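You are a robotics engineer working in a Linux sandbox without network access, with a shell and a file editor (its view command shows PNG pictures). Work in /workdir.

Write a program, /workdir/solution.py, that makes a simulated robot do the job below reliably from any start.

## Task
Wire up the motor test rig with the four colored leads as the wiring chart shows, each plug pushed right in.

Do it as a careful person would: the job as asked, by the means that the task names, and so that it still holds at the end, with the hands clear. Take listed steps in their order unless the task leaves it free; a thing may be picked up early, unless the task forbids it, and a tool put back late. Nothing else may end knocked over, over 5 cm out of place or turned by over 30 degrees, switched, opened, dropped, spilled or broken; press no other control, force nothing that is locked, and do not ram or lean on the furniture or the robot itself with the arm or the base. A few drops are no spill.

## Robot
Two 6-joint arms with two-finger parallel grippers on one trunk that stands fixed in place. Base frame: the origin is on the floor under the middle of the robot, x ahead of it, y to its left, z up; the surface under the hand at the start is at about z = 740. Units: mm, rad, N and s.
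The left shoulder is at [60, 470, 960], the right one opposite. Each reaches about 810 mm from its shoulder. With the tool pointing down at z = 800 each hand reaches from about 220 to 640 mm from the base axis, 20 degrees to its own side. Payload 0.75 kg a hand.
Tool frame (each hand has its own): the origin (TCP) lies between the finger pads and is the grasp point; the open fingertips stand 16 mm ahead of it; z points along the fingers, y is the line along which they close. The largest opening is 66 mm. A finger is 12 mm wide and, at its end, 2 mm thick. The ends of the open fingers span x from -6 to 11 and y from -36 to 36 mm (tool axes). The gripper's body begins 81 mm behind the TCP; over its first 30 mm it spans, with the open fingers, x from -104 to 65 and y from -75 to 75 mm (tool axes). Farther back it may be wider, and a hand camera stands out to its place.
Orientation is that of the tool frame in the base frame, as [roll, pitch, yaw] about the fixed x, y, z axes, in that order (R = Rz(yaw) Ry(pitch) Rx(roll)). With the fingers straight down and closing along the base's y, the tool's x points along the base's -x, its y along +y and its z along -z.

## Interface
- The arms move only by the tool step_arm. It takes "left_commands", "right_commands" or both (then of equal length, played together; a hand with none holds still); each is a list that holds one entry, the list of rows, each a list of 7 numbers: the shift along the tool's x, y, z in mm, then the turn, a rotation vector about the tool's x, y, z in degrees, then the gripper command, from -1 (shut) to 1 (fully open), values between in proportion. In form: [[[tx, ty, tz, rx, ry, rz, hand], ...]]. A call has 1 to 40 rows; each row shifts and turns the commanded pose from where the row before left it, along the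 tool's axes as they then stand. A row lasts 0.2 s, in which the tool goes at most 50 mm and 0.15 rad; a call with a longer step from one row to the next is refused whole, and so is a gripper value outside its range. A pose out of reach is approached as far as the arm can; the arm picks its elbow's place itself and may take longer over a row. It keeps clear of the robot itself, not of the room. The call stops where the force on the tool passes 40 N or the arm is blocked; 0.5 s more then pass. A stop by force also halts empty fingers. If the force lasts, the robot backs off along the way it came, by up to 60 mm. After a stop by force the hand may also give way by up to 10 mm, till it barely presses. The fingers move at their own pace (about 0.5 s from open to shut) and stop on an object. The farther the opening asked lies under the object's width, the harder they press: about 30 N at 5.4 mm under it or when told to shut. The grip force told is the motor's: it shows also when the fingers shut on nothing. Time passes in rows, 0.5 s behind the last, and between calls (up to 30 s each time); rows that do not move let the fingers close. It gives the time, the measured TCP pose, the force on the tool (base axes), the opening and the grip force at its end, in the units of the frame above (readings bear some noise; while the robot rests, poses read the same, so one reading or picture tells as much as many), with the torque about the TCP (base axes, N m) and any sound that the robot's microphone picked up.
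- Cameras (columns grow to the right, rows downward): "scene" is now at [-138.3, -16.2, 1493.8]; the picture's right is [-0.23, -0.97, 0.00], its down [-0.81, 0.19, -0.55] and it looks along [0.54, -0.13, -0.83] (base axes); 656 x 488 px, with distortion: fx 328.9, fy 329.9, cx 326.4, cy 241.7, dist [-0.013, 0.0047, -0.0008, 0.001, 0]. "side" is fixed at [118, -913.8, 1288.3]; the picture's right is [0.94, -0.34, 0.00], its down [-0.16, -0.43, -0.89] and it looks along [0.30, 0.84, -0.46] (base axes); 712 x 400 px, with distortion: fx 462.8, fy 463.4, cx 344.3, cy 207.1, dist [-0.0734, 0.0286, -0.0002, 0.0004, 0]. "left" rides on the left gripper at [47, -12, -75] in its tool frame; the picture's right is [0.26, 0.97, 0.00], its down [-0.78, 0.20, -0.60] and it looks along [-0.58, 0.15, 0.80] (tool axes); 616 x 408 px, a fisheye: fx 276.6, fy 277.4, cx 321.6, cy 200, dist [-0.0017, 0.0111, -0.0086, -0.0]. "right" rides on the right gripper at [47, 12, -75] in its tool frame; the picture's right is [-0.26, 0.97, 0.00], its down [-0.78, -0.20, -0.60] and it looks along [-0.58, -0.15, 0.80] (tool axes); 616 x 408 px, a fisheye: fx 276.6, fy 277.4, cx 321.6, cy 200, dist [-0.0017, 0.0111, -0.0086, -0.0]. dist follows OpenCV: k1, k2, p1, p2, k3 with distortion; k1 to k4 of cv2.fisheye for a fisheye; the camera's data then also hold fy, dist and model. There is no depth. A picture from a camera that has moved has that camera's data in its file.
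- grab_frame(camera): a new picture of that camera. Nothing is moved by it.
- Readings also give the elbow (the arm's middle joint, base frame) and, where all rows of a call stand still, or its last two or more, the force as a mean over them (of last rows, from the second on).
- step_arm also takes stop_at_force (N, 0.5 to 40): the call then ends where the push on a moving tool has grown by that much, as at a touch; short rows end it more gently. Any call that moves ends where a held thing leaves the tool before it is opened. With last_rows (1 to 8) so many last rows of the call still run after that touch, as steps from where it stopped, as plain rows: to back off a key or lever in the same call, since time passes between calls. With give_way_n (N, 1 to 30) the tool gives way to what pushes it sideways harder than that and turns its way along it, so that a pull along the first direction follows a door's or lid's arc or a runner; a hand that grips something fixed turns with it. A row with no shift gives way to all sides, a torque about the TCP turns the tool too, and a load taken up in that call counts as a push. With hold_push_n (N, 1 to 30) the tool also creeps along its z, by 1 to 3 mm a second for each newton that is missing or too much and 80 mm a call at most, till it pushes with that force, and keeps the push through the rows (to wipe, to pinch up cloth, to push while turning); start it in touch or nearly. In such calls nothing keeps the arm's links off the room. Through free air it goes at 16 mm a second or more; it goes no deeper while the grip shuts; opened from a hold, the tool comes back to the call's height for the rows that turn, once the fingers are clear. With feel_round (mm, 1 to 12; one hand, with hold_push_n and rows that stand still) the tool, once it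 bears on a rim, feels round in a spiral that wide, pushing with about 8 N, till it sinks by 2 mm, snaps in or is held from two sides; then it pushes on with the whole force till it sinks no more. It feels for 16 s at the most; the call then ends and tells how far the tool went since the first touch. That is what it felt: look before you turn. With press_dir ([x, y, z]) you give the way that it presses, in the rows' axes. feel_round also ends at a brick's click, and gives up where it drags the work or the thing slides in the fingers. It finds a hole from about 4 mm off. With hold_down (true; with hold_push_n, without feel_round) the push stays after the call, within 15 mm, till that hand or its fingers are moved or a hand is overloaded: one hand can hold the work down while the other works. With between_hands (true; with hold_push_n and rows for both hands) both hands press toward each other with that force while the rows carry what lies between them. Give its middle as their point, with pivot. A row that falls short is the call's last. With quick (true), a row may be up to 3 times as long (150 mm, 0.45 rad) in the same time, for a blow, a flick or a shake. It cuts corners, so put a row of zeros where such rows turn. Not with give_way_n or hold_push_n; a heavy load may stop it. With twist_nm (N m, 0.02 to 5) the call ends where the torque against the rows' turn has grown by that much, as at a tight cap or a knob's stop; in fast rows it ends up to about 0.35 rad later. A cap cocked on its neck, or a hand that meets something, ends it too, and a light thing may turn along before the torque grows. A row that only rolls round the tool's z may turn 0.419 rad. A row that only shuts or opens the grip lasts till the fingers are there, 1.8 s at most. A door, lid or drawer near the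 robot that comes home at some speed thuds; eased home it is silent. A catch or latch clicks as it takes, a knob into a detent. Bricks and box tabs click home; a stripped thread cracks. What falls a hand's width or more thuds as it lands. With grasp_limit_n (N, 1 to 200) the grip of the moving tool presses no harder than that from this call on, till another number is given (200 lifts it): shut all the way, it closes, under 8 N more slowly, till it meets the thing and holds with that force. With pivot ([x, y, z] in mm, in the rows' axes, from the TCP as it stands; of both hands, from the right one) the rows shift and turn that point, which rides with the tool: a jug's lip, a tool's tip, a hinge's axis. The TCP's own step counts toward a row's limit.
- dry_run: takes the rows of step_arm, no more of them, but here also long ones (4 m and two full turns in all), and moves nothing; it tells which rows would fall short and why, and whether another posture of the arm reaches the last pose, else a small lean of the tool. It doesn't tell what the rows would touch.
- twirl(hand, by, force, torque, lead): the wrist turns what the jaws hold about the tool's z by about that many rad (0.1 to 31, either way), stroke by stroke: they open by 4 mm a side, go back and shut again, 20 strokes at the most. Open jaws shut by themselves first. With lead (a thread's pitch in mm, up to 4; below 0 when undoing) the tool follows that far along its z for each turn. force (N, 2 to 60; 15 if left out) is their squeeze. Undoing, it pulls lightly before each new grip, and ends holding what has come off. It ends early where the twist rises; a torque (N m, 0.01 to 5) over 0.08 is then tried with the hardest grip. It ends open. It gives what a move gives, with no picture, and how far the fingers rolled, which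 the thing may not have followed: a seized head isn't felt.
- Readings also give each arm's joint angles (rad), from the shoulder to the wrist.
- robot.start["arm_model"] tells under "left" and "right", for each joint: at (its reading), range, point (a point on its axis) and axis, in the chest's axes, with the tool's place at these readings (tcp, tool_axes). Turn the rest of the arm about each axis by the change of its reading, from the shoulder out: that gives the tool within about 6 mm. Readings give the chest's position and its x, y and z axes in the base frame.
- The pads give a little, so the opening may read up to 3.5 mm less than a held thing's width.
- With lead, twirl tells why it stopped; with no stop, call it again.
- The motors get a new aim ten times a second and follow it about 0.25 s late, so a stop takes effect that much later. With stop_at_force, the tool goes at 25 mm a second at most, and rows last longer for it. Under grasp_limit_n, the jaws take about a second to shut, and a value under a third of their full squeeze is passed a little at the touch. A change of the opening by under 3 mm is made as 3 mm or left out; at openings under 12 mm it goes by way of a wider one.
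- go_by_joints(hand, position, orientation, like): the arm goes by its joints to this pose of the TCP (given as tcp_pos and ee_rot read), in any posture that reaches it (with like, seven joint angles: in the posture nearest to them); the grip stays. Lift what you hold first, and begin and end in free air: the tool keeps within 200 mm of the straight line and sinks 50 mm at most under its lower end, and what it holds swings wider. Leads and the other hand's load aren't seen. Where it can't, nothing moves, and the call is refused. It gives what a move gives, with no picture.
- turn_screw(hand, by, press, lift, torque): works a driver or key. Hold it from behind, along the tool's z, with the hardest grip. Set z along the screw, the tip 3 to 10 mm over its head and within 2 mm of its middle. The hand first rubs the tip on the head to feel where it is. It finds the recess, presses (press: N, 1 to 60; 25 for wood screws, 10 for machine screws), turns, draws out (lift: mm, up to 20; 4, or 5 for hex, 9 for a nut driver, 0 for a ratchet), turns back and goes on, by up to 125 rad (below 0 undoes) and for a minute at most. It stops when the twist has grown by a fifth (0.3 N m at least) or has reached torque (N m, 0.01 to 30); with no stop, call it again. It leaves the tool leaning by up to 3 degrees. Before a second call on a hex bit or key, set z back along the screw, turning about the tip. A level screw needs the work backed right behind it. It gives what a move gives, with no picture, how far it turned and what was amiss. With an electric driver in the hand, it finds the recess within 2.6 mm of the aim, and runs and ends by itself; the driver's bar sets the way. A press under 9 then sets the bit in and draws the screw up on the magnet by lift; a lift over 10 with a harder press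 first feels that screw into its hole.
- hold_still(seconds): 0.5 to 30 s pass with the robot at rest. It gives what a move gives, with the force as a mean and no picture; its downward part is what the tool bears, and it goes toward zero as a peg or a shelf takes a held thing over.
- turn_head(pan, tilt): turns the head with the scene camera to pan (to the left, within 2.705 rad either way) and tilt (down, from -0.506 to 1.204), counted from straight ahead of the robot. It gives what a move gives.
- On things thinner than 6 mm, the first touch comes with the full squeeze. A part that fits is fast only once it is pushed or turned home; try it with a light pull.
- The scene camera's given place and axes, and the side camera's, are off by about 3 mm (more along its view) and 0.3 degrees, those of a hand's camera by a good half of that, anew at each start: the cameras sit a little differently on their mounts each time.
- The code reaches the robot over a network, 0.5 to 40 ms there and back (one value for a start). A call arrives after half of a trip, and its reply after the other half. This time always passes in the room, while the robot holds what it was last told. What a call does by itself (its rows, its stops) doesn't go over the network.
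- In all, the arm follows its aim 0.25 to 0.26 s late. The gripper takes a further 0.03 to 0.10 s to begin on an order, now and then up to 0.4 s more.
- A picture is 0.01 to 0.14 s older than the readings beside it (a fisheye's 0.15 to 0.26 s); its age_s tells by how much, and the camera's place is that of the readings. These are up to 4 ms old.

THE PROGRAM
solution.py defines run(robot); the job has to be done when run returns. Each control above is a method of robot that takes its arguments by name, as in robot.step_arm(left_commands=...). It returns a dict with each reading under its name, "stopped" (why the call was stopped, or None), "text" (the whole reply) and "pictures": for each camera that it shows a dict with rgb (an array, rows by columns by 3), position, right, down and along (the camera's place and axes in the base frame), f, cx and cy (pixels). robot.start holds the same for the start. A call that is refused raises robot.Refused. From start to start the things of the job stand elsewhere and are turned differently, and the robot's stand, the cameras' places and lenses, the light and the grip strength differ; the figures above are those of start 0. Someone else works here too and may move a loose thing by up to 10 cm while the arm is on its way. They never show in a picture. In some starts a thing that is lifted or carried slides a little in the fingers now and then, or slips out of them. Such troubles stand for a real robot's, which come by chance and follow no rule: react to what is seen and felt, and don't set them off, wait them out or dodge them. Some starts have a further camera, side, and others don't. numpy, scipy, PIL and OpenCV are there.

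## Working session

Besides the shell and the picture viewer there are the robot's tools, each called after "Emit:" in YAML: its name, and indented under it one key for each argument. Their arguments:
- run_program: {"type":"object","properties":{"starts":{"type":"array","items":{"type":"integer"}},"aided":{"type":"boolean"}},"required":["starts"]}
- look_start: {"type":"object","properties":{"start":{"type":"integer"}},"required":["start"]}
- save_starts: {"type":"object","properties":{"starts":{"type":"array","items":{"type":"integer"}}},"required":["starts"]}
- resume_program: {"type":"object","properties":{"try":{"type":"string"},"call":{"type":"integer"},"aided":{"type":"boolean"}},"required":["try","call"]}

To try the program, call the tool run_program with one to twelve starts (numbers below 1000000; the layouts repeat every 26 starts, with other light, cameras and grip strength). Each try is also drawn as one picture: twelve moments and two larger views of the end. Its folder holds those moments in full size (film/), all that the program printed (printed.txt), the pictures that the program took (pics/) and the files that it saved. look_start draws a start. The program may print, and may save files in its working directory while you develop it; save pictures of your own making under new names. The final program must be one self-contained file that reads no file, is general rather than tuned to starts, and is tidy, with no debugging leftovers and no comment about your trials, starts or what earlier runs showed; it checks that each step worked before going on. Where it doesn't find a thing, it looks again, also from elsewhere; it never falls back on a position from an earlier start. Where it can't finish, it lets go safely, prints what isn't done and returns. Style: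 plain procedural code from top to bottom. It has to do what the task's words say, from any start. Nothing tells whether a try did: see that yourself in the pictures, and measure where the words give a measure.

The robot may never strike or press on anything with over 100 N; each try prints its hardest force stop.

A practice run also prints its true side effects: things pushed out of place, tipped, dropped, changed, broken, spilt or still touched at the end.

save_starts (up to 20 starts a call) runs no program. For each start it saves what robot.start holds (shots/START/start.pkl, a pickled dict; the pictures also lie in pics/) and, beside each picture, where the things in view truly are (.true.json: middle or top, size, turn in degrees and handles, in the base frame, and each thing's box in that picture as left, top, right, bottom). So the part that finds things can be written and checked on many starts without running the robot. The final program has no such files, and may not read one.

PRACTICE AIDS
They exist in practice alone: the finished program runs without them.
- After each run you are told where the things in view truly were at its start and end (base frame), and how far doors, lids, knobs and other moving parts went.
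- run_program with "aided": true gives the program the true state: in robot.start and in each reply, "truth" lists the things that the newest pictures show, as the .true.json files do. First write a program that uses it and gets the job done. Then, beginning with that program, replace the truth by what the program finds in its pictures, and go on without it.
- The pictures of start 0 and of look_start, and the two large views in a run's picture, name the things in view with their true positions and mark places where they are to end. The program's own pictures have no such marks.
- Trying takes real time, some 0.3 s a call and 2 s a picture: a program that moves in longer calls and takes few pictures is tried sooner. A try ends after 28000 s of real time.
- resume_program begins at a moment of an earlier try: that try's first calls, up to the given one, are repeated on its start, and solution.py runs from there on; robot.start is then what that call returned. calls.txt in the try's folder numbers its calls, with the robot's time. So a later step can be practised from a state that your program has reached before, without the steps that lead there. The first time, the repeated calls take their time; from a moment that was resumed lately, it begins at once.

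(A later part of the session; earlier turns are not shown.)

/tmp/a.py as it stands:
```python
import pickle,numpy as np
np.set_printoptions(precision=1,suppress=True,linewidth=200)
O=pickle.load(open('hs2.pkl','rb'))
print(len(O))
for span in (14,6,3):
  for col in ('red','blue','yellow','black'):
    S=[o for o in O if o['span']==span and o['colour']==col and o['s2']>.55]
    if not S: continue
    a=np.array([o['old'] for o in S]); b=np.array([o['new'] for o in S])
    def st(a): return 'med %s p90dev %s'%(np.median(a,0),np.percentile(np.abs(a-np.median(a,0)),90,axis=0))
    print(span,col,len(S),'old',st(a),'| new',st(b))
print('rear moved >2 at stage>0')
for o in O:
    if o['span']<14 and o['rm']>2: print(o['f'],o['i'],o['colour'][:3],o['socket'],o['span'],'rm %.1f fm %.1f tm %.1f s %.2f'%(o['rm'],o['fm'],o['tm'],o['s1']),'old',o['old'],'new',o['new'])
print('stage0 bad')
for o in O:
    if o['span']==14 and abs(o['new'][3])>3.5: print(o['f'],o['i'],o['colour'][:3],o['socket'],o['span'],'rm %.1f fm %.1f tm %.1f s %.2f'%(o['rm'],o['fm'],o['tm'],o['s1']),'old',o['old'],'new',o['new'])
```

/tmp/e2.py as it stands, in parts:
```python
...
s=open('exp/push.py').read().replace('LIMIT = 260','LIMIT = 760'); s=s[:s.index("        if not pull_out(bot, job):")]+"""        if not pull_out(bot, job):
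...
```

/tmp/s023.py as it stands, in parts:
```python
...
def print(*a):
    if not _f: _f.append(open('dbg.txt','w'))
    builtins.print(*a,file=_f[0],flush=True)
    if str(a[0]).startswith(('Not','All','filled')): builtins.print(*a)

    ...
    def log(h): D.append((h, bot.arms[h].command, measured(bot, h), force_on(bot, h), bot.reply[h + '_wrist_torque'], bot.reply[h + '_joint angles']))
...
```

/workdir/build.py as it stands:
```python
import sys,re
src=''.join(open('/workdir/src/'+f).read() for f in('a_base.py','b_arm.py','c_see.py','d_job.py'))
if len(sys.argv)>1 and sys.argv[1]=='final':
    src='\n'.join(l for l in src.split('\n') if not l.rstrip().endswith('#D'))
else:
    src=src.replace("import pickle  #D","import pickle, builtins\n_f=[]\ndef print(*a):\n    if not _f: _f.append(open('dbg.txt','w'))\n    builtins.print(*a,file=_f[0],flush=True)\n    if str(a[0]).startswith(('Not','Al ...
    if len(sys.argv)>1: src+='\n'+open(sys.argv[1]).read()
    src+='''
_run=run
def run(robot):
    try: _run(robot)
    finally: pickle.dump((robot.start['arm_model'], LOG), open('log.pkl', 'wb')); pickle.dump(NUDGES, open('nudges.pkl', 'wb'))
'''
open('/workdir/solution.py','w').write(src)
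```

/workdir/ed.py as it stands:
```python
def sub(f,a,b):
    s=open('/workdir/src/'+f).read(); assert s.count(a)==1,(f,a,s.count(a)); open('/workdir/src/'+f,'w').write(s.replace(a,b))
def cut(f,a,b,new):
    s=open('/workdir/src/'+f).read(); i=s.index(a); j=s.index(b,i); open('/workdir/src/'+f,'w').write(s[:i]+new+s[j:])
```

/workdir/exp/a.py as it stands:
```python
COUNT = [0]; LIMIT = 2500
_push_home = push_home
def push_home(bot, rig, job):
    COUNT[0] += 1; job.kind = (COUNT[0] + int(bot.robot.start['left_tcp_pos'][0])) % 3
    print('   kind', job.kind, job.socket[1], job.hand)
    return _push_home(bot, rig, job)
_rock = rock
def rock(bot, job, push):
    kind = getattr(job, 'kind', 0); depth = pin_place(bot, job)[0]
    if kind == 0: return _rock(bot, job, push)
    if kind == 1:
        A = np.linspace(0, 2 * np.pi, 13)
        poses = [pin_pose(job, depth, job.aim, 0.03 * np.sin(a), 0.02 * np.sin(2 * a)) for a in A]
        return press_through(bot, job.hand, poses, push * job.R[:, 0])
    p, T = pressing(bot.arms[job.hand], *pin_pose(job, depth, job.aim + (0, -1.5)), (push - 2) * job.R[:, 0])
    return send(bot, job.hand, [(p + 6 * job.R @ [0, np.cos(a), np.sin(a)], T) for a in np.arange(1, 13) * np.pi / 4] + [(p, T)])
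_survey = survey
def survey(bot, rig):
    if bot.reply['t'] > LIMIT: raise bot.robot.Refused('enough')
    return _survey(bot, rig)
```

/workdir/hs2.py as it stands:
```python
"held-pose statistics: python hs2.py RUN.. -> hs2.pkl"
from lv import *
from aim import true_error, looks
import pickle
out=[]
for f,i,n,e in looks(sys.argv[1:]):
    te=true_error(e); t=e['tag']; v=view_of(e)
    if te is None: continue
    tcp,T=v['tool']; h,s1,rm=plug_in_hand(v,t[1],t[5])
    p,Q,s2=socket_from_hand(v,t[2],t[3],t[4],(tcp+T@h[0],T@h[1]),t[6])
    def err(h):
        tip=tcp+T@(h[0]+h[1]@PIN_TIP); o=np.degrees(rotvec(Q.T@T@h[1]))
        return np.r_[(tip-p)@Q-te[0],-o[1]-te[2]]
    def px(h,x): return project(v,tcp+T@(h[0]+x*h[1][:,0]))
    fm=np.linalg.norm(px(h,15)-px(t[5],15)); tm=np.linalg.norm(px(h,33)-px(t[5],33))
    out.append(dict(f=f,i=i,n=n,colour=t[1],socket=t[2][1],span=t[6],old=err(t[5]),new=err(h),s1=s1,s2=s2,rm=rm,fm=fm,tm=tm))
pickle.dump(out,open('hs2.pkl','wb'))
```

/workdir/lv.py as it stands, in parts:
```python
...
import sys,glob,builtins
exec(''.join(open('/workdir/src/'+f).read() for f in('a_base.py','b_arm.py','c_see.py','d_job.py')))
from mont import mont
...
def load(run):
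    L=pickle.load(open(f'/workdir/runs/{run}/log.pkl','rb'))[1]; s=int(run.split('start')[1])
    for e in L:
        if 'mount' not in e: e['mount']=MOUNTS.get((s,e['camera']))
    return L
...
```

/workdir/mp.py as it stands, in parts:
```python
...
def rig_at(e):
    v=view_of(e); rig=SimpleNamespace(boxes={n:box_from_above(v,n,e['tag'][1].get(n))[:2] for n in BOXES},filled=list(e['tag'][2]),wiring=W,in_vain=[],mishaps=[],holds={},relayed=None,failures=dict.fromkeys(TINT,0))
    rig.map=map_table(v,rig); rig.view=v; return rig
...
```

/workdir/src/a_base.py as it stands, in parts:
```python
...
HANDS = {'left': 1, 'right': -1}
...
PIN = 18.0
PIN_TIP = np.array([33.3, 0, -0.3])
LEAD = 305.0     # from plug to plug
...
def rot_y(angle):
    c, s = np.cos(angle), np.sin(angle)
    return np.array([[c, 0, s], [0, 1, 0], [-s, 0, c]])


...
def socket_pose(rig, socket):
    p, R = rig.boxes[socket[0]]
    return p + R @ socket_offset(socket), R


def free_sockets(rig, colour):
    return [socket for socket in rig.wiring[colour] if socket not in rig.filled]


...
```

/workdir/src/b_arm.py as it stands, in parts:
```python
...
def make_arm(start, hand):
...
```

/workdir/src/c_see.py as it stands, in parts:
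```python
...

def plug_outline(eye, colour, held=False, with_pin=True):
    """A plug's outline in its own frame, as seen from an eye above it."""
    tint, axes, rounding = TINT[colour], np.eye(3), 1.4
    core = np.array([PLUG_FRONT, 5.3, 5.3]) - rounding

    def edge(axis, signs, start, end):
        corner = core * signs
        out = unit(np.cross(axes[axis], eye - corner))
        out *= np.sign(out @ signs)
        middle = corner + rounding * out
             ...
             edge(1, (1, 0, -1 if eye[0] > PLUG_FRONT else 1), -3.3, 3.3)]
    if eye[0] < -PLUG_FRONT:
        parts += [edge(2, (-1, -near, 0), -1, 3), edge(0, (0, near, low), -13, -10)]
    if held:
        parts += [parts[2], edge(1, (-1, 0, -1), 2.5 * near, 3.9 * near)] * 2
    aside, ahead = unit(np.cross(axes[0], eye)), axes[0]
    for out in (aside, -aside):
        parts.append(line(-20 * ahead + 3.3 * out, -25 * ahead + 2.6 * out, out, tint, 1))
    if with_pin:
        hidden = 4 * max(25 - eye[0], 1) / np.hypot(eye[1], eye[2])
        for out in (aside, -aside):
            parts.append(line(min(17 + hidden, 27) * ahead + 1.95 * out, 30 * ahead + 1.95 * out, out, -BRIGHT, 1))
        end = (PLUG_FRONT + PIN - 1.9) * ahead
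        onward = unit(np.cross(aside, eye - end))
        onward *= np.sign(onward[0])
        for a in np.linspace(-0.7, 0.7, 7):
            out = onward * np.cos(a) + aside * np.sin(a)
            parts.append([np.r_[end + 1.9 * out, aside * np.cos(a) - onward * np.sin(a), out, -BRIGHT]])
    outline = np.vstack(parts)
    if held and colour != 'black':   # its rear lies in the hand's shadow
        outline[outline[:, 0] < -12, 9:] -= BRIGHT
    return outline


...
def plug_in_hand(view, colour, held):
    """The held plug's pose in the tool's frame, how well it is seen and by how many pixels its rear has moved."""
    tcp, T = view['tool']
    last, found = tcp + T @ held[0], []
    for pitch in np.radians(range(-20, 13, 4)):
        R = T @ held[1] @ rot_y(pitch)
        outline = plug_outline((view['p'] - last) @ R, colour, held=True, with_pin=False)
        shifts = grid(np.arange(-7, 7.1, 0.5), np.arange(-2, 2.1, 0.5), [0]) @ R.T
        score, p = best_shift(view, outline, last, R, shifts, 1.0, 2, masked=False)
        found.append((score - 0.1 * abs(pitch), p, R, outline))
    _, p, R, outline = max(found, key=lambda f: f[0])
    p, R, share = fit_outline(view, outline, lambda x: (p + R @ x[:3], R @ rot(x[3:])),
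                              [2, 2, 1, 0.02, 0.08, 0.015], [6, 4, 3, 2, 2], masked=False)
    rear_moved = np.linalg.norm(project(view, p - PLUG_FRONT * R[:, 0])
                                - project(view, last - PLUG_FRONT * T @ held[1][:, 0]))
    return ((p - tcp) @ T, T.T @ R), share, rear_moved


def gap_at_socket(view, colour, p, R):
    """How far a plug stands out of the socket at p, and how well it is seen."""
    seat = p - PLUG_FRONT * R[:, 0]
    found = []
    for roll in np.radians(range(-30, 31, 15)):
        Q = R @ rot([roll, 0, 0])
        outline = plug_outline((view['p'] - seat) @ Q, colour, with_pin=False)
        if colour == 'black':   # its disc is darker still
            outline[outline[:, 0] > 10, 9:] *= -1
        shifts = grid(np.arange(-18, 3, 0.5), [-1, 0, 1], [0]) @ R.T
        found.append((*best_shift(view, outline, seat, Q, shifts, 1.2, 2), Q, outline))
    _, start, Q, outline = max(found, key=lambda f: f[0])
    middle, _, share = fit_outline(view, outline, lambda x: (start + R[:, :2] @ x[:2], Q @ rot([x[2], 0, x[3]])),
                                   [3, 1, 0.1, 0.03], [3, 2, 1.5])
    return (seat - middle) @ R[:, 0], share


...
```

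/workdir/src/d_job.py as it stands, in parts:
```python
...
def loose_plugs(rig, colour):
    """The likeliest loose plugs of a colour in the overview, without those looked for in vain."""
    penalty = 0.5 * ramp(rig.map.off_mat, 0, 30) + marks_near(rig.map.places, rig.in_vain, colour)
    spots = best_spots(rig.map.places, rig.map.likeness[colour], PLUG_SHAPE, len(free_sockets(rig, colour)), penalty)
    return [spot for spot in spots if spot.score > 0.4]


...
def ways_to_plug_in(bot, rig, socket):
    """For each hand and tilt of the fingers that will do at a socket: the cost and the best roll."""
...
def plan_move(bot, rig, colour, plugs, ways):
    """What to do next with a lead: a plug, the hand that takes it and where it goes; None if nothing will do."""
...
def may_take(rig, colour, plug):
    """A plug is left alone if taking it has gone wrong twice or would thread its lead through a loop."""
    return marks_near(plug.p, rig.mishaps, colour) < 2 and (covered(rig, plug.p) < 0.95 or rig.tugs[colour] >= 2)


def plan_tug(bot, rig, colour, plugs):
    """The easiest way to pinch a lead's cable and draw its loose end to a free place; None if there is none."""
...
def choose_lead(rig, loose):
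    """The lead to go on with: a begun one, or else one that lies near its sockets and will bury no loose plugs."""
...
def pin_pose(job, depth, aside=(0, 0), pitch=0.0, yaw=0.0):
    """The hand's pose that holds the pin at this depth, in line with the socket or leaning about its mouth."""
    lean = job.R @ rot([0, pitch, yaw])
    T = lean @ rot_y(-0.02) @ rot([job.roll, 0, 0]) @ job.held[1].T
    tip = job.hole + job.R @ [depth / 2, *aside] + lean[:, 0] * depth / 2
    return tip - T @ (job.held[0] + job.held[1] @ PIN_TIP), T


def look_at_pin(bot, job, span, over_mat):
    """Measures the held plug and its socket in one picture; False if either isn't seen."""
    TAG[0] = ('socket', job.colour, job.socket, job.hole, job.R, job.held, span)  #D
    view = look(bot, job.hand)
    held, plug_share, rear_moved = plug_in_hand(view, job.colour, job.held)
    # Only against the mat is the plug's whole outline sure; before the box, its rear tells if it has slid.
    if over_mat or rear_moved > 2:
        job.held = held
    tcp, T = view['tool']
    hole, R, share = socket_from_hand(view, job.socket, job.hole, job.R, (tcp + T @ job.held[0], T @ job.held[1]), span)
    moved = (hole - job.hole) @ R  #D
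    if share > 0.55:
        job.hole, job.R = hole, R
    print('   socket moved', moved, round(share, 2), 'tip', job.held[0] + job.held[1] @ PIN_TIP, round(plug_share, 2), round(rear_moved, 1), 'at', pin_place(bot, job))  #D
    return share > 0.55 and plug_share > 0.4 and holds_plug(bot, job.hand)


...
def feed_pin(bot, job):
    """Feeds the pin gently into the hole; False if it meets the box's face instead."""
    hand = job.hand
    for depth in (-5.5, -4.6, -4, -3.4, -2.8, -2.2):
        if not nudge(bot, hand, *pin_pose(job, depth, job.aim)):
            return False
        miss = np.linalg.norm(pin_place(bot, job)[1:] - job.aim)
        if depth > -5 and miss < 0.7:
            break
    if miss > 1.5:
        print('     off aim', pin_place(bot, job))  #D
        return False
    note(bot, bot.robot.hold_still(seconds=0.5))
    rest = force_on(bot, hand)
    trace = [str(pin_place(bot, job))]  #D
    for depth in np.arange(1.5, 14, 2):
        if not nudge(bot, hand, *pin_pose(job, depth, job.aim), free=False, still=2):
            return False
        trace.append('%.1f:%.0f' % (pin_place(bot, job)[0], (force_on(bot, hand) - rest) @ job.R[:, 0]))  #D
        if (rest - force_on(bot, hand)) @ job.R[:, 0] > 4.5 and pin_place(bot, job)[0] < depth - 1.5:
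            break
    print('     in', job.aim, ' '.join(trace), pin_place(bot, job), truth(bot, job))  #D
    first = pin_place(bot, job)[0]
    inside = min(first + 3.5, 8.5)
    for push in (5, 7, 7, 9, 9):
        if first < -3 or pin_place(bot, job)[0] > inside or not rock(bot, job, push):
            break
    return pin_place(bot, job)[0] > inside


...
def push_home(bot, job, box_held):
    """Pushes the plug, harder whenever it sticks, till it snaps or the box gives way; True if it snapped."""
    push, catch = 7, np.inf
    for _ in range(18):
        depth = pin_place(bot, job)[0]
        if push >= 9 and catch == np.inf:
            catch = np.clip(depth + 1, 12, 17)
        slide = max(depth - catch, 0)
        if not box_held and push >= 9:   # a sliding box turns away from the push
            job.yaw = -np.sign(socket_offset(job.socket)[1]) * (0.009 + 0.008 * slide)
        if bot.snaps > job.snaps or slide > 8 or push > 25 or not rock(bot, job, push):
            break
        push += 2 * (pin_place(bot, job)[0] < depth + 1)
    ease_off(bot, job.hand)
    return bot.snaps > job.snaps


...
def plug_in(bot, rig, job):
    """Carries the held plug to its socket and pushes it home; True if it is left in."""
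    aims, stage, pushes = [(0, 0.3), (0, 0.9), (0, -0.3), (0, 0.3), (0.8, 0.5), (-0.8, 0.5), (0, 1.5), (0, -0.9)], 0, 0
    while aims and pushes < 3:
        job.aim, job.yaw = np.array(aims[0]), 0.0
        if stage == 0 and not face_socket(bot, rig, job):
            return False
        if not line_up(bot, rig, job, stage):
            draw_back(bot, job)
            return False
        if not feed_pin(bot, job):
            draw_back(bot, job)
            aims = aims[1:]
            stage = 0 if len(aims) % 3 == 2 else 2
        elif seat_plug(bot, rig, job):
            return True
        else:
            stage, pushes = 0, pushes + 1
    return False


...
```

```bash
cd /workdir; python - <<'E'
from ed import *
cut('c_see.py',"    if with_pin:\n","    outline = np.vstack(parts)","")
sub('c_see.py',"def plug_outline(eye, colour, held=False, with_pin=True):\n    \"\"\"A plug's outline in its own frame, as seen from an eye above it.\"\"\"",
 "def plug_outline(eye, colour, held=False):\n    \"\"\"A plug's outline without its pin, in its own frame, as seen from an eye above it.\"\"\"")
sub('c_see.py',"held=True, with_pin=False)","held=True)")
sub('c_see.py',"colour, with_pin=False)","colour)")
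E
sed -n '/^def plug_outline/,/^def hide_plug/p' src/c_see.py; python hs2.py 035 037; sed -i "s/^print('stage0 bad')/raise SystemExit/" /tmp/a.py; python /tmp/a.py | sed -n '/rear moved/,$p' | awk '$7>2.9' | cut -c1-150
```

```text
def plug_outline(eye, colour, held=False):
    """A plug's outline without its pin, in its own frame, as seen from an eye above it."""
    tint, axes, rounding = TINT[colour], np.eye(3), 1.4
    core = np.array([PLUG_FRONT, 5.3, 5.3]) - rounding

    def edge(axis, signs, start, end):
        corner = core * signs
        out = unit(np.cross(axes[axis], eye - corner))
        out *= np.sign(out @ signs)
        middle = corner + rounding * out
        return line(middle + start * axes[axis], middle + end * axes[axis], out, tint, 0.9)

    near = 1 if eye[1] > 0 else -1
    low = -1 if abs(eye[1]) > PLUG_HALF else 1
    parts = [edge(0, (0, -near, 1), 1, 12.5), edge(0, (0, near, 1 if held else low), 1, 12.5),
             edge(1, (1, 0, -1 if eye[0] > PLUG_FRONT else 1), -3.3, 3.3)]
    if eye[0] < -PLUG_FRONT:
        parts += [edge(2, (-1, -near, 0), -1, 3), edge(0, (0, near, low), -13, -10)]
    if held:
        parts += [parts[2], edge(1, (-1, 0, -1), 2.5 * near, 3.9 * near)] * 2
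    aside, ahead = unit(np.cross(axes[0], eye)), axes[0]
    for out in (aside, -aside):
        parts.append(line(-20 * ahead + 3.3 * out, -25 * ahead + 2.6 * out, out, tint, 1))
    outline = np.vstack(parts)
    if held and colour != 'black':   # its rear lies in the hand's shadow
        outline[outline[:, 0] < -12, 9:] -= BRIGHT
    return outline


def plug_on_table(view, colour, expected, span):
    """Finds the loose plug of this colour that best suits the expected one; None if there is none."""
    found = []
    for spot in spots_near(view, colour, PLUG_SHAPE, expected, span, 2):
        sight = spot.sight
        for heading, tail in zip((spot.heading, spot.heading + np.pi), spot.tails):
            outline = plug_outline((view['p'] - spot.p) @ rot_z(heading), colour)

            def place(x):
                return spot.p + [x[0], x[1], 0] + x[2] * sight, rot_z(heading + x[3]) @ rot([x[4], x[5], 0])

            p, R, share = fit_outline(view, outline, place, [5, 5, span / 5, 0.2, 0.05, 0.03], [6, 4, 3, 2, 2, 1.5])
            merit = spot.score + share + 0.7 * tail + 5 / span * np.cos(heading - expected.heading)
            if spot.score > 0.45 and share > 0.4 and tail > max(spot.tails) - 0.45:
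                found.append(SimpleNamespace(p=p, heading=heading_of(R), sight=sight, merit=merit, share=share))
    print('   table', colour, ['%s %.0f m%.2f s%.2f' % (f.p, np.degrees(f.heading), f.merit, f.share) for f in found])  #D
    return max(found, key=lambda plug: plug.merit, default=None)


def hide_plug(view, p, R, margin=0.0):
035_start0 6 blu OUT B 6 rm 2.2 fm 0.7 tm 1.5 s 0.92 old [-0.6 -0.   0.4 -0.4] new [-0.9  0.4  1.4  1.6]
035_start0 7 blu OUT B 3 rm 2.1 fm 0.7 tm 1.5 s 0.89 old [-1.5 -0.1 -0.1 -0.8] new [-1.9  0.3  0.8  1.1]
035_start0 15 blu M1 6 rm 3.1 fm 0.5 tm 2.3 s 0.92 old [-0.2 -0.7 -0.9 -0.6] new [-1.2 -0.5  1.   2.4]
035_start0 16 blu M1 3 rm 3.1 fm 0.5 tm 2.3 s 0.92 old [ 1.  -0.7 -1.4  0.1] new [ 0.1 -0.5  0.5  3.1]
035_start1 43 blu OUT B 6 rm 3.1 fm 0.6 tm 2.2 s 0.87 old [ 0.2 -0.1 -0.4 -3.3] new [-0.1 -0.3  0.9 -0.5]
035_start1 44 blu OUT B 3 rm 3.1 fm 0.6 tm 2.1 s 0.87 old [-0.5 -0.1 -0.6 -3.1] new [-0.8 -0.2  0.6 -0.4]
035_start12 24 blu OUT B 6 rm 2.8 fm 0.7 tm 2.6 s 0.91 old [63.5 -1.1 -1.  -0.5] new [62.7 -1.2  1.   2.8]
035_start12 65 bla IN- 6 rm 6.9 fm 13.8 tm 18.2 s 0.66 old [0.5 0.5 1.  2.2] new [-5.5  0.2 -4.9 -9.1]
035_start12 66 bla IN- 3 rm 4.9 fm 0.7 tm 1.9 s 0.63 old [-4.   0.4 -6.6 -9.8] new [ -2.1   0.4  -8.6 -12.5]
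035_start12 67 bla IN- 3 rm 3.7 fm 1.3 tm 3.4 s 0.65 old [ -7.7  -2.3  -6.5 -13. ] new [ -6.2  -2.7  -9.  -16.2]
035_start12 74 bla IN- 6 rm 3.0 fm 4.1 tm 8.2 s 0.57 old [ 2.4 -0.6 -1.1 -0.1] new [ 2.1 -0.5  3.7  7.9]
035_start15 108 yel OUT A 6 rm 3.0 fm 0.5 tm 2.2 s 0.95 old [ 0.2  0.4  0.1 -1.1] new [-0.7  0.5  1.8  1.6]
035_start19 15 blu OUT B 6 rm 2.1 fm 0.3 tm 1.3 s 0.80 old [-2.3 -0.1  0.6 -2.6] new [-2.7 -0.4  1.5 -0.8]
035_start19 16 blu OUT B 3 rm 2.1 fm 0.3 tm 1.3 s 0.79 old [-1.9  0.9  1.2 -2.5] new [-2.2  0.5  2.  -0.7]
035_start19 17 blu OUT B 3 rm 2.1 fm 0.4 tm 1.4 s 0.80 old [-1.2  0.4  0.4 -4. ] new [-1.6  0.1  1.3 -2. ]
035_start19 19 blu OUT B 6 rm 2.5 fm 0.3 tm 1.4 s 0.81 old [-0.8 -0.1  0.9 -3.1] new [-1.4 -0.4  1.9 -1.1]
035_start19 20 blu OUT B 3 rm 2.5 fm 0.4 tm 1.5 s 0.79 old [-0.8  0.  -0.1 -3.8] new [-1.2 -0.4  0.8 -1.7]
035_start21 28 blu M1 6 rm 5.1 fm 0.6 tm 3.0 s 0.95 old [-0.8 -0.1 -0.4 -1.8] new [-2.5  0.1  2.   2.2]
035_start21 29 blu M1 3 rm 5.1 fm 0.6 tm 2.9 s 0.96 old [ 2.1  0.3 -1.6 -1.7] new [0.4 0.5 0.8 2.2]
035_start21 37 blu OUT B 6 rm 8.7 fm 0.9 tm 5.1 s 0.94 old [ 3.8 -0.7 -2.7 -5.8] new [ 1.1 -0.3  1.1  1. ]
035_start21 38 blu OUT B 3 rm 8.8 fm 0.8 tm 5.1 s 0.95 old [ 3.5 -0.4 -2.9 -5.9] new [ 0.7 -0.1  1.   0.8]
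035_start23 100 yel OUT A 6 rm 2.8 fm 0.4 tm 1.9 s 0.95 old [59.8 -0.5 -0.9  2. ] new [59.2 -0.7  0.5  4.4]
035_start6 6 blu OUT B 6 rm 3.9 fm 1.3 tm 3.0 s 0.91 old [-0.6  0.1 -0.6 -4.7] new [-1.2 -0.6  1.2 -1. ]
035_start6 7 blu OUT B 3 rm 3.5 fm 0.5 tm 2.5 s 0.77 old [-1.7  0.5 -0.7 -4.9] new [-2.6  0.5  1.1 -1.6]
035_start6 8 blu OUT B 3 rm 3.4 fm 0.5 tm 2.4 s 0.84 old [-1.   0.2 -1.1 -5. ] new [-1.7  0.1  0.6 -1.8]
035_start7 35 red + 3 rm 5.4 fm 0.6 tm 3.0 s 0.65 old [-2.3  1.1  0.8 -0.3] new [-3.9  1.3  2.8  3.5]
035_start7 92 bla - 6 rm 4.1 fm 10.0 tm 16.2 s 0.64 old [6.5 0.5 1.8 6.1] new [ 2.6 -0.1 -4.3 -5.5]
035_start9 68 yel OUT A 3 rm 2.1 fm 0.1 tm 1.0 s 0.77 old [56.8  0.  -0.2 -3.9] new [56.4  0.   0.4 -2.5]
035_start9 81 yel OUT A 6 rm 2.3 fm 0.6 tm 1.8 s 0.89 old [58.7  0.8  0.5 -0.9] new [58.8  0.7  1.4  1.5]
035_start9 82 yel OUT A 3 rm 2.3 fm 0.7 tm 1.8 s 0.89 old [57.5 -0.   0.9 -1.1] new [57.7 -0.2  1.7  1.4]
035_start9 83 yel OUT A 3 rm 2.3 fm 0.7 tm 1.9 s 0.88 old [58.1  0.7 -0.  -2.1] new [58.2  0.5  0.9  0.3]
035_start9 85 yel OUT A 6 rm 4.5 fm 0.6 tm 2.7 s 0.91 old [59.8 -0.  -0.4 -3. ] new [58.9  0.   1.4  0.8]
037_start0 11 blu OUT A 6 rm 5.3 fm 0.7 tm 3.6 s 0.93 old [ 0.7  1.7 -1.3 -1.9] new [-0.5  1.7  1.2  3.2]
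037_start0 12 blu OUT A 3 rm 5.2 fm 0.6 tm 3.5 s 0.93 old [ 0.7  1.2 -1.1 -2.4] new [-0.4  1.4  1.5  2.6]
037_start0 19 blu M2 6 rm 4.6 fm 0.5 tm 3.1 s 0.93 old [ 1.1 -0.8 -1.3 -0.8] new [-0.4 -0.1  1.2  3.4]
037_start0 23 blu M2 6 rm 5.7 fm 0.8 tm 4.3 s 0.95 old [-0.3  1.4 -0.7 -0.8] new [-2.1  2.4  2.8  5.1]
037_start1 7 blu OUT A 6 rm 3.9 fm 0.6 tm 2.6 s 0.83 old [-0.2 -0.1 -0.7 -2.1] new [-0.7 -0.   1.   1.4]
037_start1 8 blu OUT A 3 rm 3.7 fm 0.5 tm 2.4 s 0.83 old [ 1.   0.2 -0.7 -2.4] new [0.2 0.3 0.9 0.8]
037_start1 11 blu OUT A 6 rm 2.8 fm 0.6 tm 2.2 s 0.92 old [ 0.4 -0.4 -1.4  2.6] new [ 0.5 -0.6 -0.3  5.6]
037_start1 12 blu OUT A 3 rm 2.4 fm 0.4 tm 1.7 s 0.86 old [ 0.1  0.3 -0.9  2.1] new [-0.3  0.2  0.2  4.3]
037_start1 15 blu OUT A 6 rm 2.2 fm 0.5 tm 1.7 s 0.88 old [-0.1  0.4 -0.9  3. ] new [-0.4  0.3  0.2  5.2]
037_start1 16 blu OUT A 3 rm 2.2 fm 0.5 tm 1.7 s 0.88 old [ 0.3  0.1 -0.5  2.7] new [0.  0.  0.6 4.9]
037_start1 27 blu M2 6 rm 4.5 fm 0.9 tm 3.9 s 0.85 old [ 3.  -1.4 -1.6 -0.3] new [ 1.5 -0.5  1.7  4.8]
037_start1 28 blu M2 3 rm 3.9 fm 0.7 tm 3.2 s 0.93 old [ 4.4 -1.3 -3.1 -0.9] new [ 3.  -0.6 -0.2  3.3]
037_start21 7 blu OUT A 6 rm 5.2 fm 0.5 tm 3.2 s 0.94 old [ 2.2 -0.9 -1.3 -2.7] new [ 0.9 -0.7  1.   1.6]
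037_start21 8 blu OUT A 3 rm 22.8 fm 1.7 tm 12.9 s 0.93 old [ 11.6  -1.3  -6.7 -13.5] new [ 4.1 -0.4  2.   4.4]
037_start21 9 blu OUT A 6 rm 28.1 fm 2.1 tm 15.7 s 0.94 old [ 15.5   8.3  -7.1 -17.5] new [6.  9.3 3.  4.4]
037_start21 11 blu OUT A 6 rm 27.4 fm 2.1 tm 15.3 s 0.94 old [  9.3  -1.6  -7.2 -16.8] new [ 0.4 -0.9  2.6  4.7]
037_start21 12 blu OUT A 3 rm 27.1 fm 2.1 tm 15.1 s 0.93 old [  9.5  -3.   -7.9 -16.8] new [ 0.9 -2.3  1.8  4.4]
037_start21 15 blu OUT A 6 rm 6.3 fm 0.8 tm 4.0 s 0.93 old [ 2.5 -0.3 -1.2 -3.7] new [ 1.  -0.1  1.6  1.6]
037_start21 16 blu OUT A 3 rm 21.9 fm 1.5 tm 12.1 s 0.94 old [  8.3  -1.1  -7.2 -13.9] new [ 0.8 -0.1  1.2  2.9]
037_start21 27 blu M2 6 rm 27.1 fm 2.2 tm 15.9 s 0.93 old [ -6.1   3.   -5.5 -15.9] new [-14.9   3.7   5.    6.3]
037_start21 92 blu OUT A 3 rm 2.6 fm 0.7 tm 3.0 s 0.69 old [ 2.7 -0.2 -1.1 -0.4] new [ 3.1 -0.4 -3.4 -4.5]
037_start3 7 blu OUT A 6 rm 17.5 fm 1.7 tm 10.4 s 0.88 old [  4.8   1.6  -5.5 -13.7] new [-1.   3.3  1.9  0.5]
037_start3 8 blu OUT A 3 rm 4.7 fm 0.3 tm 3.0 s 0.92 old [ 2.9 -0.1 -2.2 -1.8] new [1.5 0.2 0.3 2.4]
037_start3 11 blu OUT A 6 rm 8.7 fm 1.9 tm 8.4 s 0.78 old [ 5.5  7.1 -5.4 16. ] new [  6.3   5.  -11.4   4.9]
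037_start4 7 blu OUT A 6 rm 3.9 fm 0.8 tm 3.2 s 0.95 old [-0.8  0.6 -0.5 -2.7] new [-1.5  0.7  1.7  1.3]
037_start6 7 blu OUT A 6 rm 18.3 fm 1.6 tm 10.8 s 0.95 old [ 7.9 -0.1 -8.6 -9.7] new [ 1.1  0.6 -0.5  6.1]
037_start6 8 blu OUT A 3 rm 2.6 fm 0.1 tm 1.5 s 0.97 old [ 1.7  0.1 -1.2  4. ] new [0.6 0.4 0.3 6.2]
037_start6 11 blu OUT A 6 rm 5.2 fm 1.4 tm 5.3 s 0.81 old [ 0.2 -0.8  4.3 15. ] new [ 0.9 -0.4 -0.   7.4]
037_start6 15 blu OUT A 6 rm 2.4 fm 0.8 tm 2.8 s 0.86 old [ 4.6 -0.5 -1.8  2.3] new [3.8 0.1 0.8 6.2]
037_start6 16 blu OUT A 3 rm 2.3 fm 0.7 tm 2.7 s 0.78 old [ 4.5 -1.4 -1.9  3.5] new [ 3.6 -0.9  0.8  7.2]
037_start6 35 blu IN- 6 rm 4.7 fm 1.0 tm 4.6 s 0.82 old [  0.2   0.5  -3.2 -12.6] new [-1.1 -0.   0.7 -6. ]
037_start6 44 blu OUT A 3 rm 2.8 fm 0.7 tm 2.8 s 0.83 old [ 3.2 -0.2 -5.5 -9.8] new [ 2.2 -0.  -3.  -6.2]
037_start6 47 blu OUT A 6 rm 3.5 fm 0.7 tm 3.4 s 0.72 old [  7.   -0.1  -9.4 -16. ] new [  6.    0.1  -6.4 -11.2]
037_start6 48 blu OUT A 3 rm 2.0 fm 0.5 tm 1.0 s 0.70 old [ 5.2 -0.5 -7.9 -7.7] new [ 4.4 -0.5 -6.5 -5.7]
037_start6 79 blu OUT A 6 rm 2.0 fm 0.8 tm 2.5 s 0.52 old [  5.1  -0.4  -9.3 -17.4] new [  4.6  -0.6  -7.2 -13.5]
037_start9 11 blu OUT A 6 rm 2.1 fm 0.9 tm 1.9 s 0.93 old [-0.9 -0.1 -0.2  1.3] new [-0.9  0.5  0.6  3.6]
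037_start9 16 blu OUT A 3 rm 3.4 fm 0.6 tm 2.7 s 0.93 old [-0.2 -0.9 -1.3  1. ] new [-0.9 -0.6  0.7  4.7]
037_start9 23 blu IN- 6 rm 3.8 fm 0.6 tm 3.1 s 0.94 old [ 1.1 -0.6 -2.1  0.1] new [ 0.1 -1.   0.4  4.4]
```

```bash
cd /workdir; python - <<'E'
from ed import *
sub('a_base.py',"PIN_TIP = np.array([33.3, 0, -0.3])","PIN_TIP = np.array([33.3, 0, -1.1])   # where the tip is in a held plug as the hand's camera measures it")
cut('c_see.py',"    rear_moved = np.linalg","def gap_at_socket","    return ((p - tcp) @ T, T.T @ R), share\n\n\n")
sub('c_see.py',"""\"\"\"The held plug's pose in the tool's frame, how well it is seen and by how many pixels its rear has moved.\"\"\"""","""\"\"\"The held plug's pose in the tool's frame, and how well it is seen.\"\"\"""")
sub('d_job.py',"""    held, plug_share, rear_moved = plug_in_hand(view, job.colour, job.held)
    # Only against the mat is the plug's whole outline sure; before the box, its rear tells if it has slid.
    if over_mat or rear_moved > 2:
        job.held = held
""","""    held, plug_share = plug_in_hand(view, job.colour, job.held)
    if over_mat or job.colour != 'black':   # before a dark box, a black plug's outline isn't sure
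        job.held = held
""")
sub('d_job.py',"round(plug_share, 2), round(rear_moved, 1), 'at'","round(plug_share, 2), 'at'")
sub('d_job.py',"rot_y(-0.02)","rot_y(-0.03)")
sub('d_job.py',"if miss > 1.5:","if miss > 2.5:")
sub('d_job.py',"slide > 8 or","slide > 12 or")
sub('d_job.py',"""    aims, stage, pushes = [(0, 0.3), (0, 0.9), (0, -0.3), (0, 0.3), (0.8, 0.5), (-0.8, 0.5), (0, 1.5), (0, -0.9)], 0, 0
    while aims and pushes < 3:""","""    aims, stage, pushes = [(0, 0), (0, 0.6), (0, -0.6), (0, 0), (0.8, 0.2), (-0.8, 0.2), (0, 1.2), (0, -1.2)], 0, 0
    while aims and pushes < 2:""")
sub('d_job.py',"job.aim, job.yaw = np.array(aims[0]), 0.0","job.aim, job.yaw = np.array(aims[0], float), 0.0")
E
python build.py; cat mp.py | head -40; cat plan_test.py | head -40
```

```text
from lv import *
import lv
_p=print
W={'red':[SOCKETS[1],SOCKETS[2]],'black':[SOCKETS[0],SOCKETS[3]],'yellow':[SOCKETS[4],SOCKETS[7]],'blue':[SOCKETS[5],SOCKETS[6]]}
def rig_at(e):
    v=view_of(e); rig=SimpleNamespace(boxes={n:box_from_above(v,n,e['tag'][1].get(n))[:2] for n in BOXES},filled=list(e['tag'][2]),wiring=W,in_vain=[],mishaps=[],holds={},relayed=None,failures=dict.fromkeys(TINT,0))
    rig.map=map_table(v,rig); rig.view=v; return rig
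def paint(rig):
    L=rig.map.cables; im=np.full(L['red'].shape+(3,),40.)
    for c,k in dict(red=(255,0,0),blue=(0,90,255),yellow=(255,230,0),black=(255,255,255)).items(): im+=L[c][...,None]*k
    im[rig.map.off_mat>0]+=(0,30,0)
    return np.ascontiguousarray(im.clip(0,255).astype(np.uint8)[::-1,::-1])
if __name__=='__main__':
    ims=[]
    for a in sys.argv[2:]:
        s,i=a.split('/'); rig=rig_at(load(f'{sys.argv[1]}_start{s}')[int(i)]); im=paint(rig); cv2.putText(im,a,(3,14),0,.5,(0,255,0),1); ims.append(im)
    mont(ims,'/workdir/v/a.png',3)
import sys,time; sys.path.insert(0,'/tmp')
from h import *
import builtins
W={'red':[SOCKETS[1],SOCKETS[2]],'black':[SOCKETS[0],SOCKETS[3]],'yellow':[SOCKETS[4],SOCKETS[7]],'blue':[SOCKETS[5],SOCKETS[6]]}
def go(s):
    st=pickle.load(open(f'shots/{s}/start.pkl','rb')); bot=SimpleNamespace(arms={h:make_arm(st,h) for h in HANDS}); rig=rig_of(s)
    rig.wiring=W; rig.holds={}; rig.mishaps=[]; rig.relayed=None; rig.failures=dict.fromkeys(TINT,0); c0=rig.boxes['controller'][0]
    places=np.stack(np.meshgrid(np.arange(170,640,2.),np.arange(-600,600,2.),[745.5],indexing='ij'),-1)[:,:,0]
    cl=(places[...,0]<222)|(abs(places[...,1]-c0[1])>380)
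    for n,(p,R) in rig.boxes.items():
        l=(places-p)@R; cl|=(l[...,0]>-4)&(abs(l[...,1])<BOXES[n]['half']+4)
    rig.map=SimpleNamespace(places=places,clutter=cl*1.,lane=max(272,c0[0]-215))
    loose={c:[SimpleNamespace(p=np.array(t['centre'],float),heading=np.radians(t['yaw']+90)) for t in cam0.truth(s) if t['name']==c+' plug'] for c in W}
    o=[]; t0=time.time()
    def drag(tail,to,L=LEAD):
        d=tail.p-to; d[2]=0; n=np.linalg.norm(d)
        if n>L: tail.p=np.r_[(to+d/n*L)[:2],745.5]; tail.heading=np.arctan2(d[1],d[0])
    for _ in range(14):
        loose={c:p for c,p in loose.items() if p}
        if not loose: break
        c=choose_lead(rig,loose); plugs=loose[c]; sockets=free_sockets(rig,c)
        way,far=max((np.linalg.norm(q.p-socket_pose(rig,k)[0]),k) for q in plugs for k in sockets); afar=len(sockets)==2 and way>LEAD+35
        m=plan_move(bot,rig,c,plugs,{k:ways_to_plug_in(bot,rig,k) for k in ([far] if afar else sockets)})
        if not m: o.append(c[:3]+':NONE'); rig.failures[c]+=1; continue
        rig.relayed=c if m.lay_at else None
        rest=[q for q in plugs if q is not m.plug]; cov='!' if covered(rig,m.plug.p)>.5 else ''
        if m.lay_at: path=[m.plug.p,m.lay_at.p]; loose[c]=rest+[m.lay_at]; o.append(f'{c[:3]}{cov}>{m.hand[0]}'+'b'*m.backward+'(%d,%d,%d)'%(*m.lay_at.p[:2],np.degrees(m.lay_at.heading)))
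        else:
            p,R=socket_pose(rig,m.socket); path=[m.plug.p]+([np.array([rig.map.lane,c0[1]+LEAD*np.sign(p[1]-c0[1]),800])] if afar else [])+[p-15*R[:,0]]
            h=''
            if m.socket[0]=='controller':
                hc,hold=best_hold(bot,rig,OTHER[m.hand],seat_pose(p,R,m.tilt,m.roll)); h='H%.0f'%hc if hold else 'U'
            o.append(f'{m.socket[1].replace("OUT ","")}{cov}:{m.hand[0]}{m.cost:.0f}{h}'); loose[c]=rest; rig.filled.append(m.socket)
        for a,b in zip(path,path[1:]):
            for x in np.linspace(a,b,30):
                for q in rest: drag(q,x)
    builtins.print(s,'%d'%c0[1],' '.join(o),'%.0fs'%(time.time()-t0),flush=True)
for s in map(int,sys.argv[1:]): go(s)
```

```bash
cd /workdir; sed -i "s/in_vain=\[\],mishaps=\[\],holds={},relayed=None,failures=dict.fromkeys(TINT,0))/in_vain=[],mishaps=[],holds={},seen={},relays=Counter(),tugs=Counter(),failures=Counter())/" mp.py
cat > pt.py <<'E'
"planner smoke test on logged surveys: python pt.py RUN S.."
from mp import *
import time, io, contextlib, multiprocessing as mpr
def one(s):
    run=f'{sys.argv[1]}_start{s}'; L=load(run); model=pickle.load(open(f'runs/{run}/log.pkl','rb'))[0]
    st={'arm_model':model,'chest axes':np.eye(3),'chest position':np.array(L[0]['reply']['chest position'])}
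    bot=SimpleNamespace(arms={h:make_arm(st,h) for h in HANDS}); o=[]; last=None
    for i,e in enumerate(L):
        if e['tag'][0]!='survey' or len(e['tag'][2])==8: continue
        t0=time.time()
        with contextlib.redirect_stdout(io.StringIO()):
            rig=rig_at(e); t1=time.time()
            loose={c:loose_plugs(rig,c) for c in W if free_sockets(rig,c)}; c=choose_lead(rig,loose); plugs=loose[c]
            if any(may_take(rig,c,p) for p in plugs):
                sockets=free_sockets(rig,c)
                way,far=max((np.linalg.norm(q.p-socket_pose(rig,k)[0]),k) for q in plugs for k in sockets); afar=len(sockets)==2 and way>LEAD+35
                m=plan_move(bot,rig,c,plugs,{k:ways_to_plug_in(bot,rig,k) for k in ([far] if afar else sockets)}); kind=''
            else: m=plan_tug(bot,rig,c,plugs); kind='TUG'
        d='NONE' if not m else '%s(%d,%d,%d)'%(m.hand[0]+'b'*m.backward,*m.target.p[:2],np.degrees(m.target.heading))+('>(%d,%d,%d)'%(*m.lay_at.p[:2],np.degrees(m.lay_at.heading)) if m.lay_at else m.socket[1])+'c%.0f'%m.cost
        o.append(f'{i}/{len(rig.filled)}:{c[:3]}{kind} {d} {time.time()-t0:.0f}s')
    return f'{s}: '+' | '.join(o)
with mpr.Pool(2) as P:
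    for r in P.imap(one,sys.argv[2:]): print(r,flush=True)
E
time python pt.py 035 0 3 7 21
```

```text
0: 0/0:blu r(472,-204,10)M1c1 10s | 9/1:blu r(466,-204,20)M1c2 2s | 18/2:red r(406,-78,0)>(338,-120,-59)c6 4s | 27/3:yel r(334,-102,100)OUT Ac4 2s | 31/3:yel r(334,-102,100)OUT Ac4 2s | 36/3:yel r(336,-104,100)OUT Ac4 2s | 45/4:red r(394,-128,119)+c5 6s | 49/4:red r(392,-130,119)+c5 6s | 54/4:red r(392,-130,119)+c5 5s | 58/4:red r(390,-130,119)+c5 4s | 62/4:red r(390,-132,119)+c5 4s | 66/4:bla r(450,-32,10)>(386,-72,-59)c4 3s | 70/4:red r(390,-132,119)+c5 6s | 79/5:bla r(372,-146,-90)IN-c4 1s | 83/5:bla r(398,-160,-70)IN-c4 2s | 92/6:redTUG r(436,-110,-100)>(350,-180,-100)c-5 1s | 96/6:redTUG r(436,-108,-100)>(350,-180,-100)c-5 1s | 98/6:redTUG r(436,-108,-100)>(350,-180,-100)c-4 1s
3: 0/0:red l(430,96,0)+c2 12s | 9/1:blu r(418,-46,0)M1c1 2s | 13/1:blu r(418,-46,0)M1c1 2s | 17/1:blu r(418,-46,0)M1c1 1s | 28/2:red l(426,96,-10)+c2 1s | 39/3:blu r(432,-66,-29)M1c1 1s | 58/3:blu NONE 1s | 62/3:blu NONE 1s | 71/4:blu NONE 1s | 75/4:blu NONE 1s | 79/4:blu NONE 1s | 81/4:blu NONE 1s | 82/4:blu NONE 1s | 86/4:blu NONE 1s | 90/4:blu NONE 1s
7: 0/0:blu r(480,-142,-10)OUT Bc3 8s | 9/1:blu r(480,-236,-29)M1c1 1s | 18/2:red l(408,48,20)+c2 3s | 22/2:red l(408,48,10)+c2 2s | 28/2:red l(442,60,0)+c2 3s | 38/3:red l(412,-4,-50)IN+c2 2s | 48/4:yel l(456,184,-10)>(338,-96,-59)c5 2s | 52/4:yel r(352,-26,-50)M2c2 1s | 62/5:yel r(328,-70,80)OUT Ac4 3s | 72/6:bla r(476,-280,-59)>(290,96,29)c6 5s | 76/6:bla r(476,-280,-59)>(338,96,29)c7 3s | 80/6:bla r(476,-280,-59)>(338,96,29)c7 3s | 84/6:bla l(346,42,59)-c3 1s | 97/6:bla r(376,36,59)IN-c5 3s | 116/6:bla r(378,38,59)IN-c5 2s | 125/7:bla rb(398,-94,-110)>(362,-48,-59)c5 2s | 129/7:bla rb(400,-96,-110)>(314,-24,-90)c5 2s | 133/7:bla rb(398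,-96,-119)>(338,-24,-59)c5 1s | 137/7:bla rb(400,-94,-119)>(338,-24,-59)c5 1s | 141/7:bla rb(402,-94,-119)>(338,-24,-59)c5 1s | 145/7:bla rb(402,-94,-119)>(338,-24,-59)c5 1s | 149/7:bla l(394,-6,-140)-c4 1s
21: 0/0:red r(468,-24,10)>(386,-48,-29)c7 12s | 4/0:red l(444,62,0)+c2 3s | 13/1:red l(430,-18,-20)IN+c3 3s | 22/2:blu r(446,-186,10)M1c1 2s | 31/3:blu r(432,-94,20)OUT Bc3 2s | 40/4:yel r(358,36,0)M2c1 2s | 44/4:yel r(358,36,0)M2c1 2s | 48/4:yel r(358,36,0)M2c1 2s | 57/5:yel r(304,-156,90)OUT Ac4 1s | 61/5:yel r(304,-160,90)OUT Ac4 1s | 65/5:yel r(304,-158,90)OUT Ac4 1s | 80/6:bla r(398,-280,20)>(290,48,29)c5 2s | 85/6:bla r(396,-280,20)>(290,48,29)c5 2s | 89/6:bla l(360,22,29)-c1 1s | 98/7:bla l(332,-20,-110)>(362,96,29)c8 2s | 102/7:bla l(406,-38,-50)>(362,96,59)c8 1s | 106/7:bla l(360,-18,-59)>(362,96,59)c8 1s | 110/7:bla r(422,-38,-40)IN-c6 1s
real	1m45.340s
user	2m58.488s
sys	0m4.966s
```

```bash
cd /workdir; python build.py; cp -r src src_038
```

```text
(no output)
```

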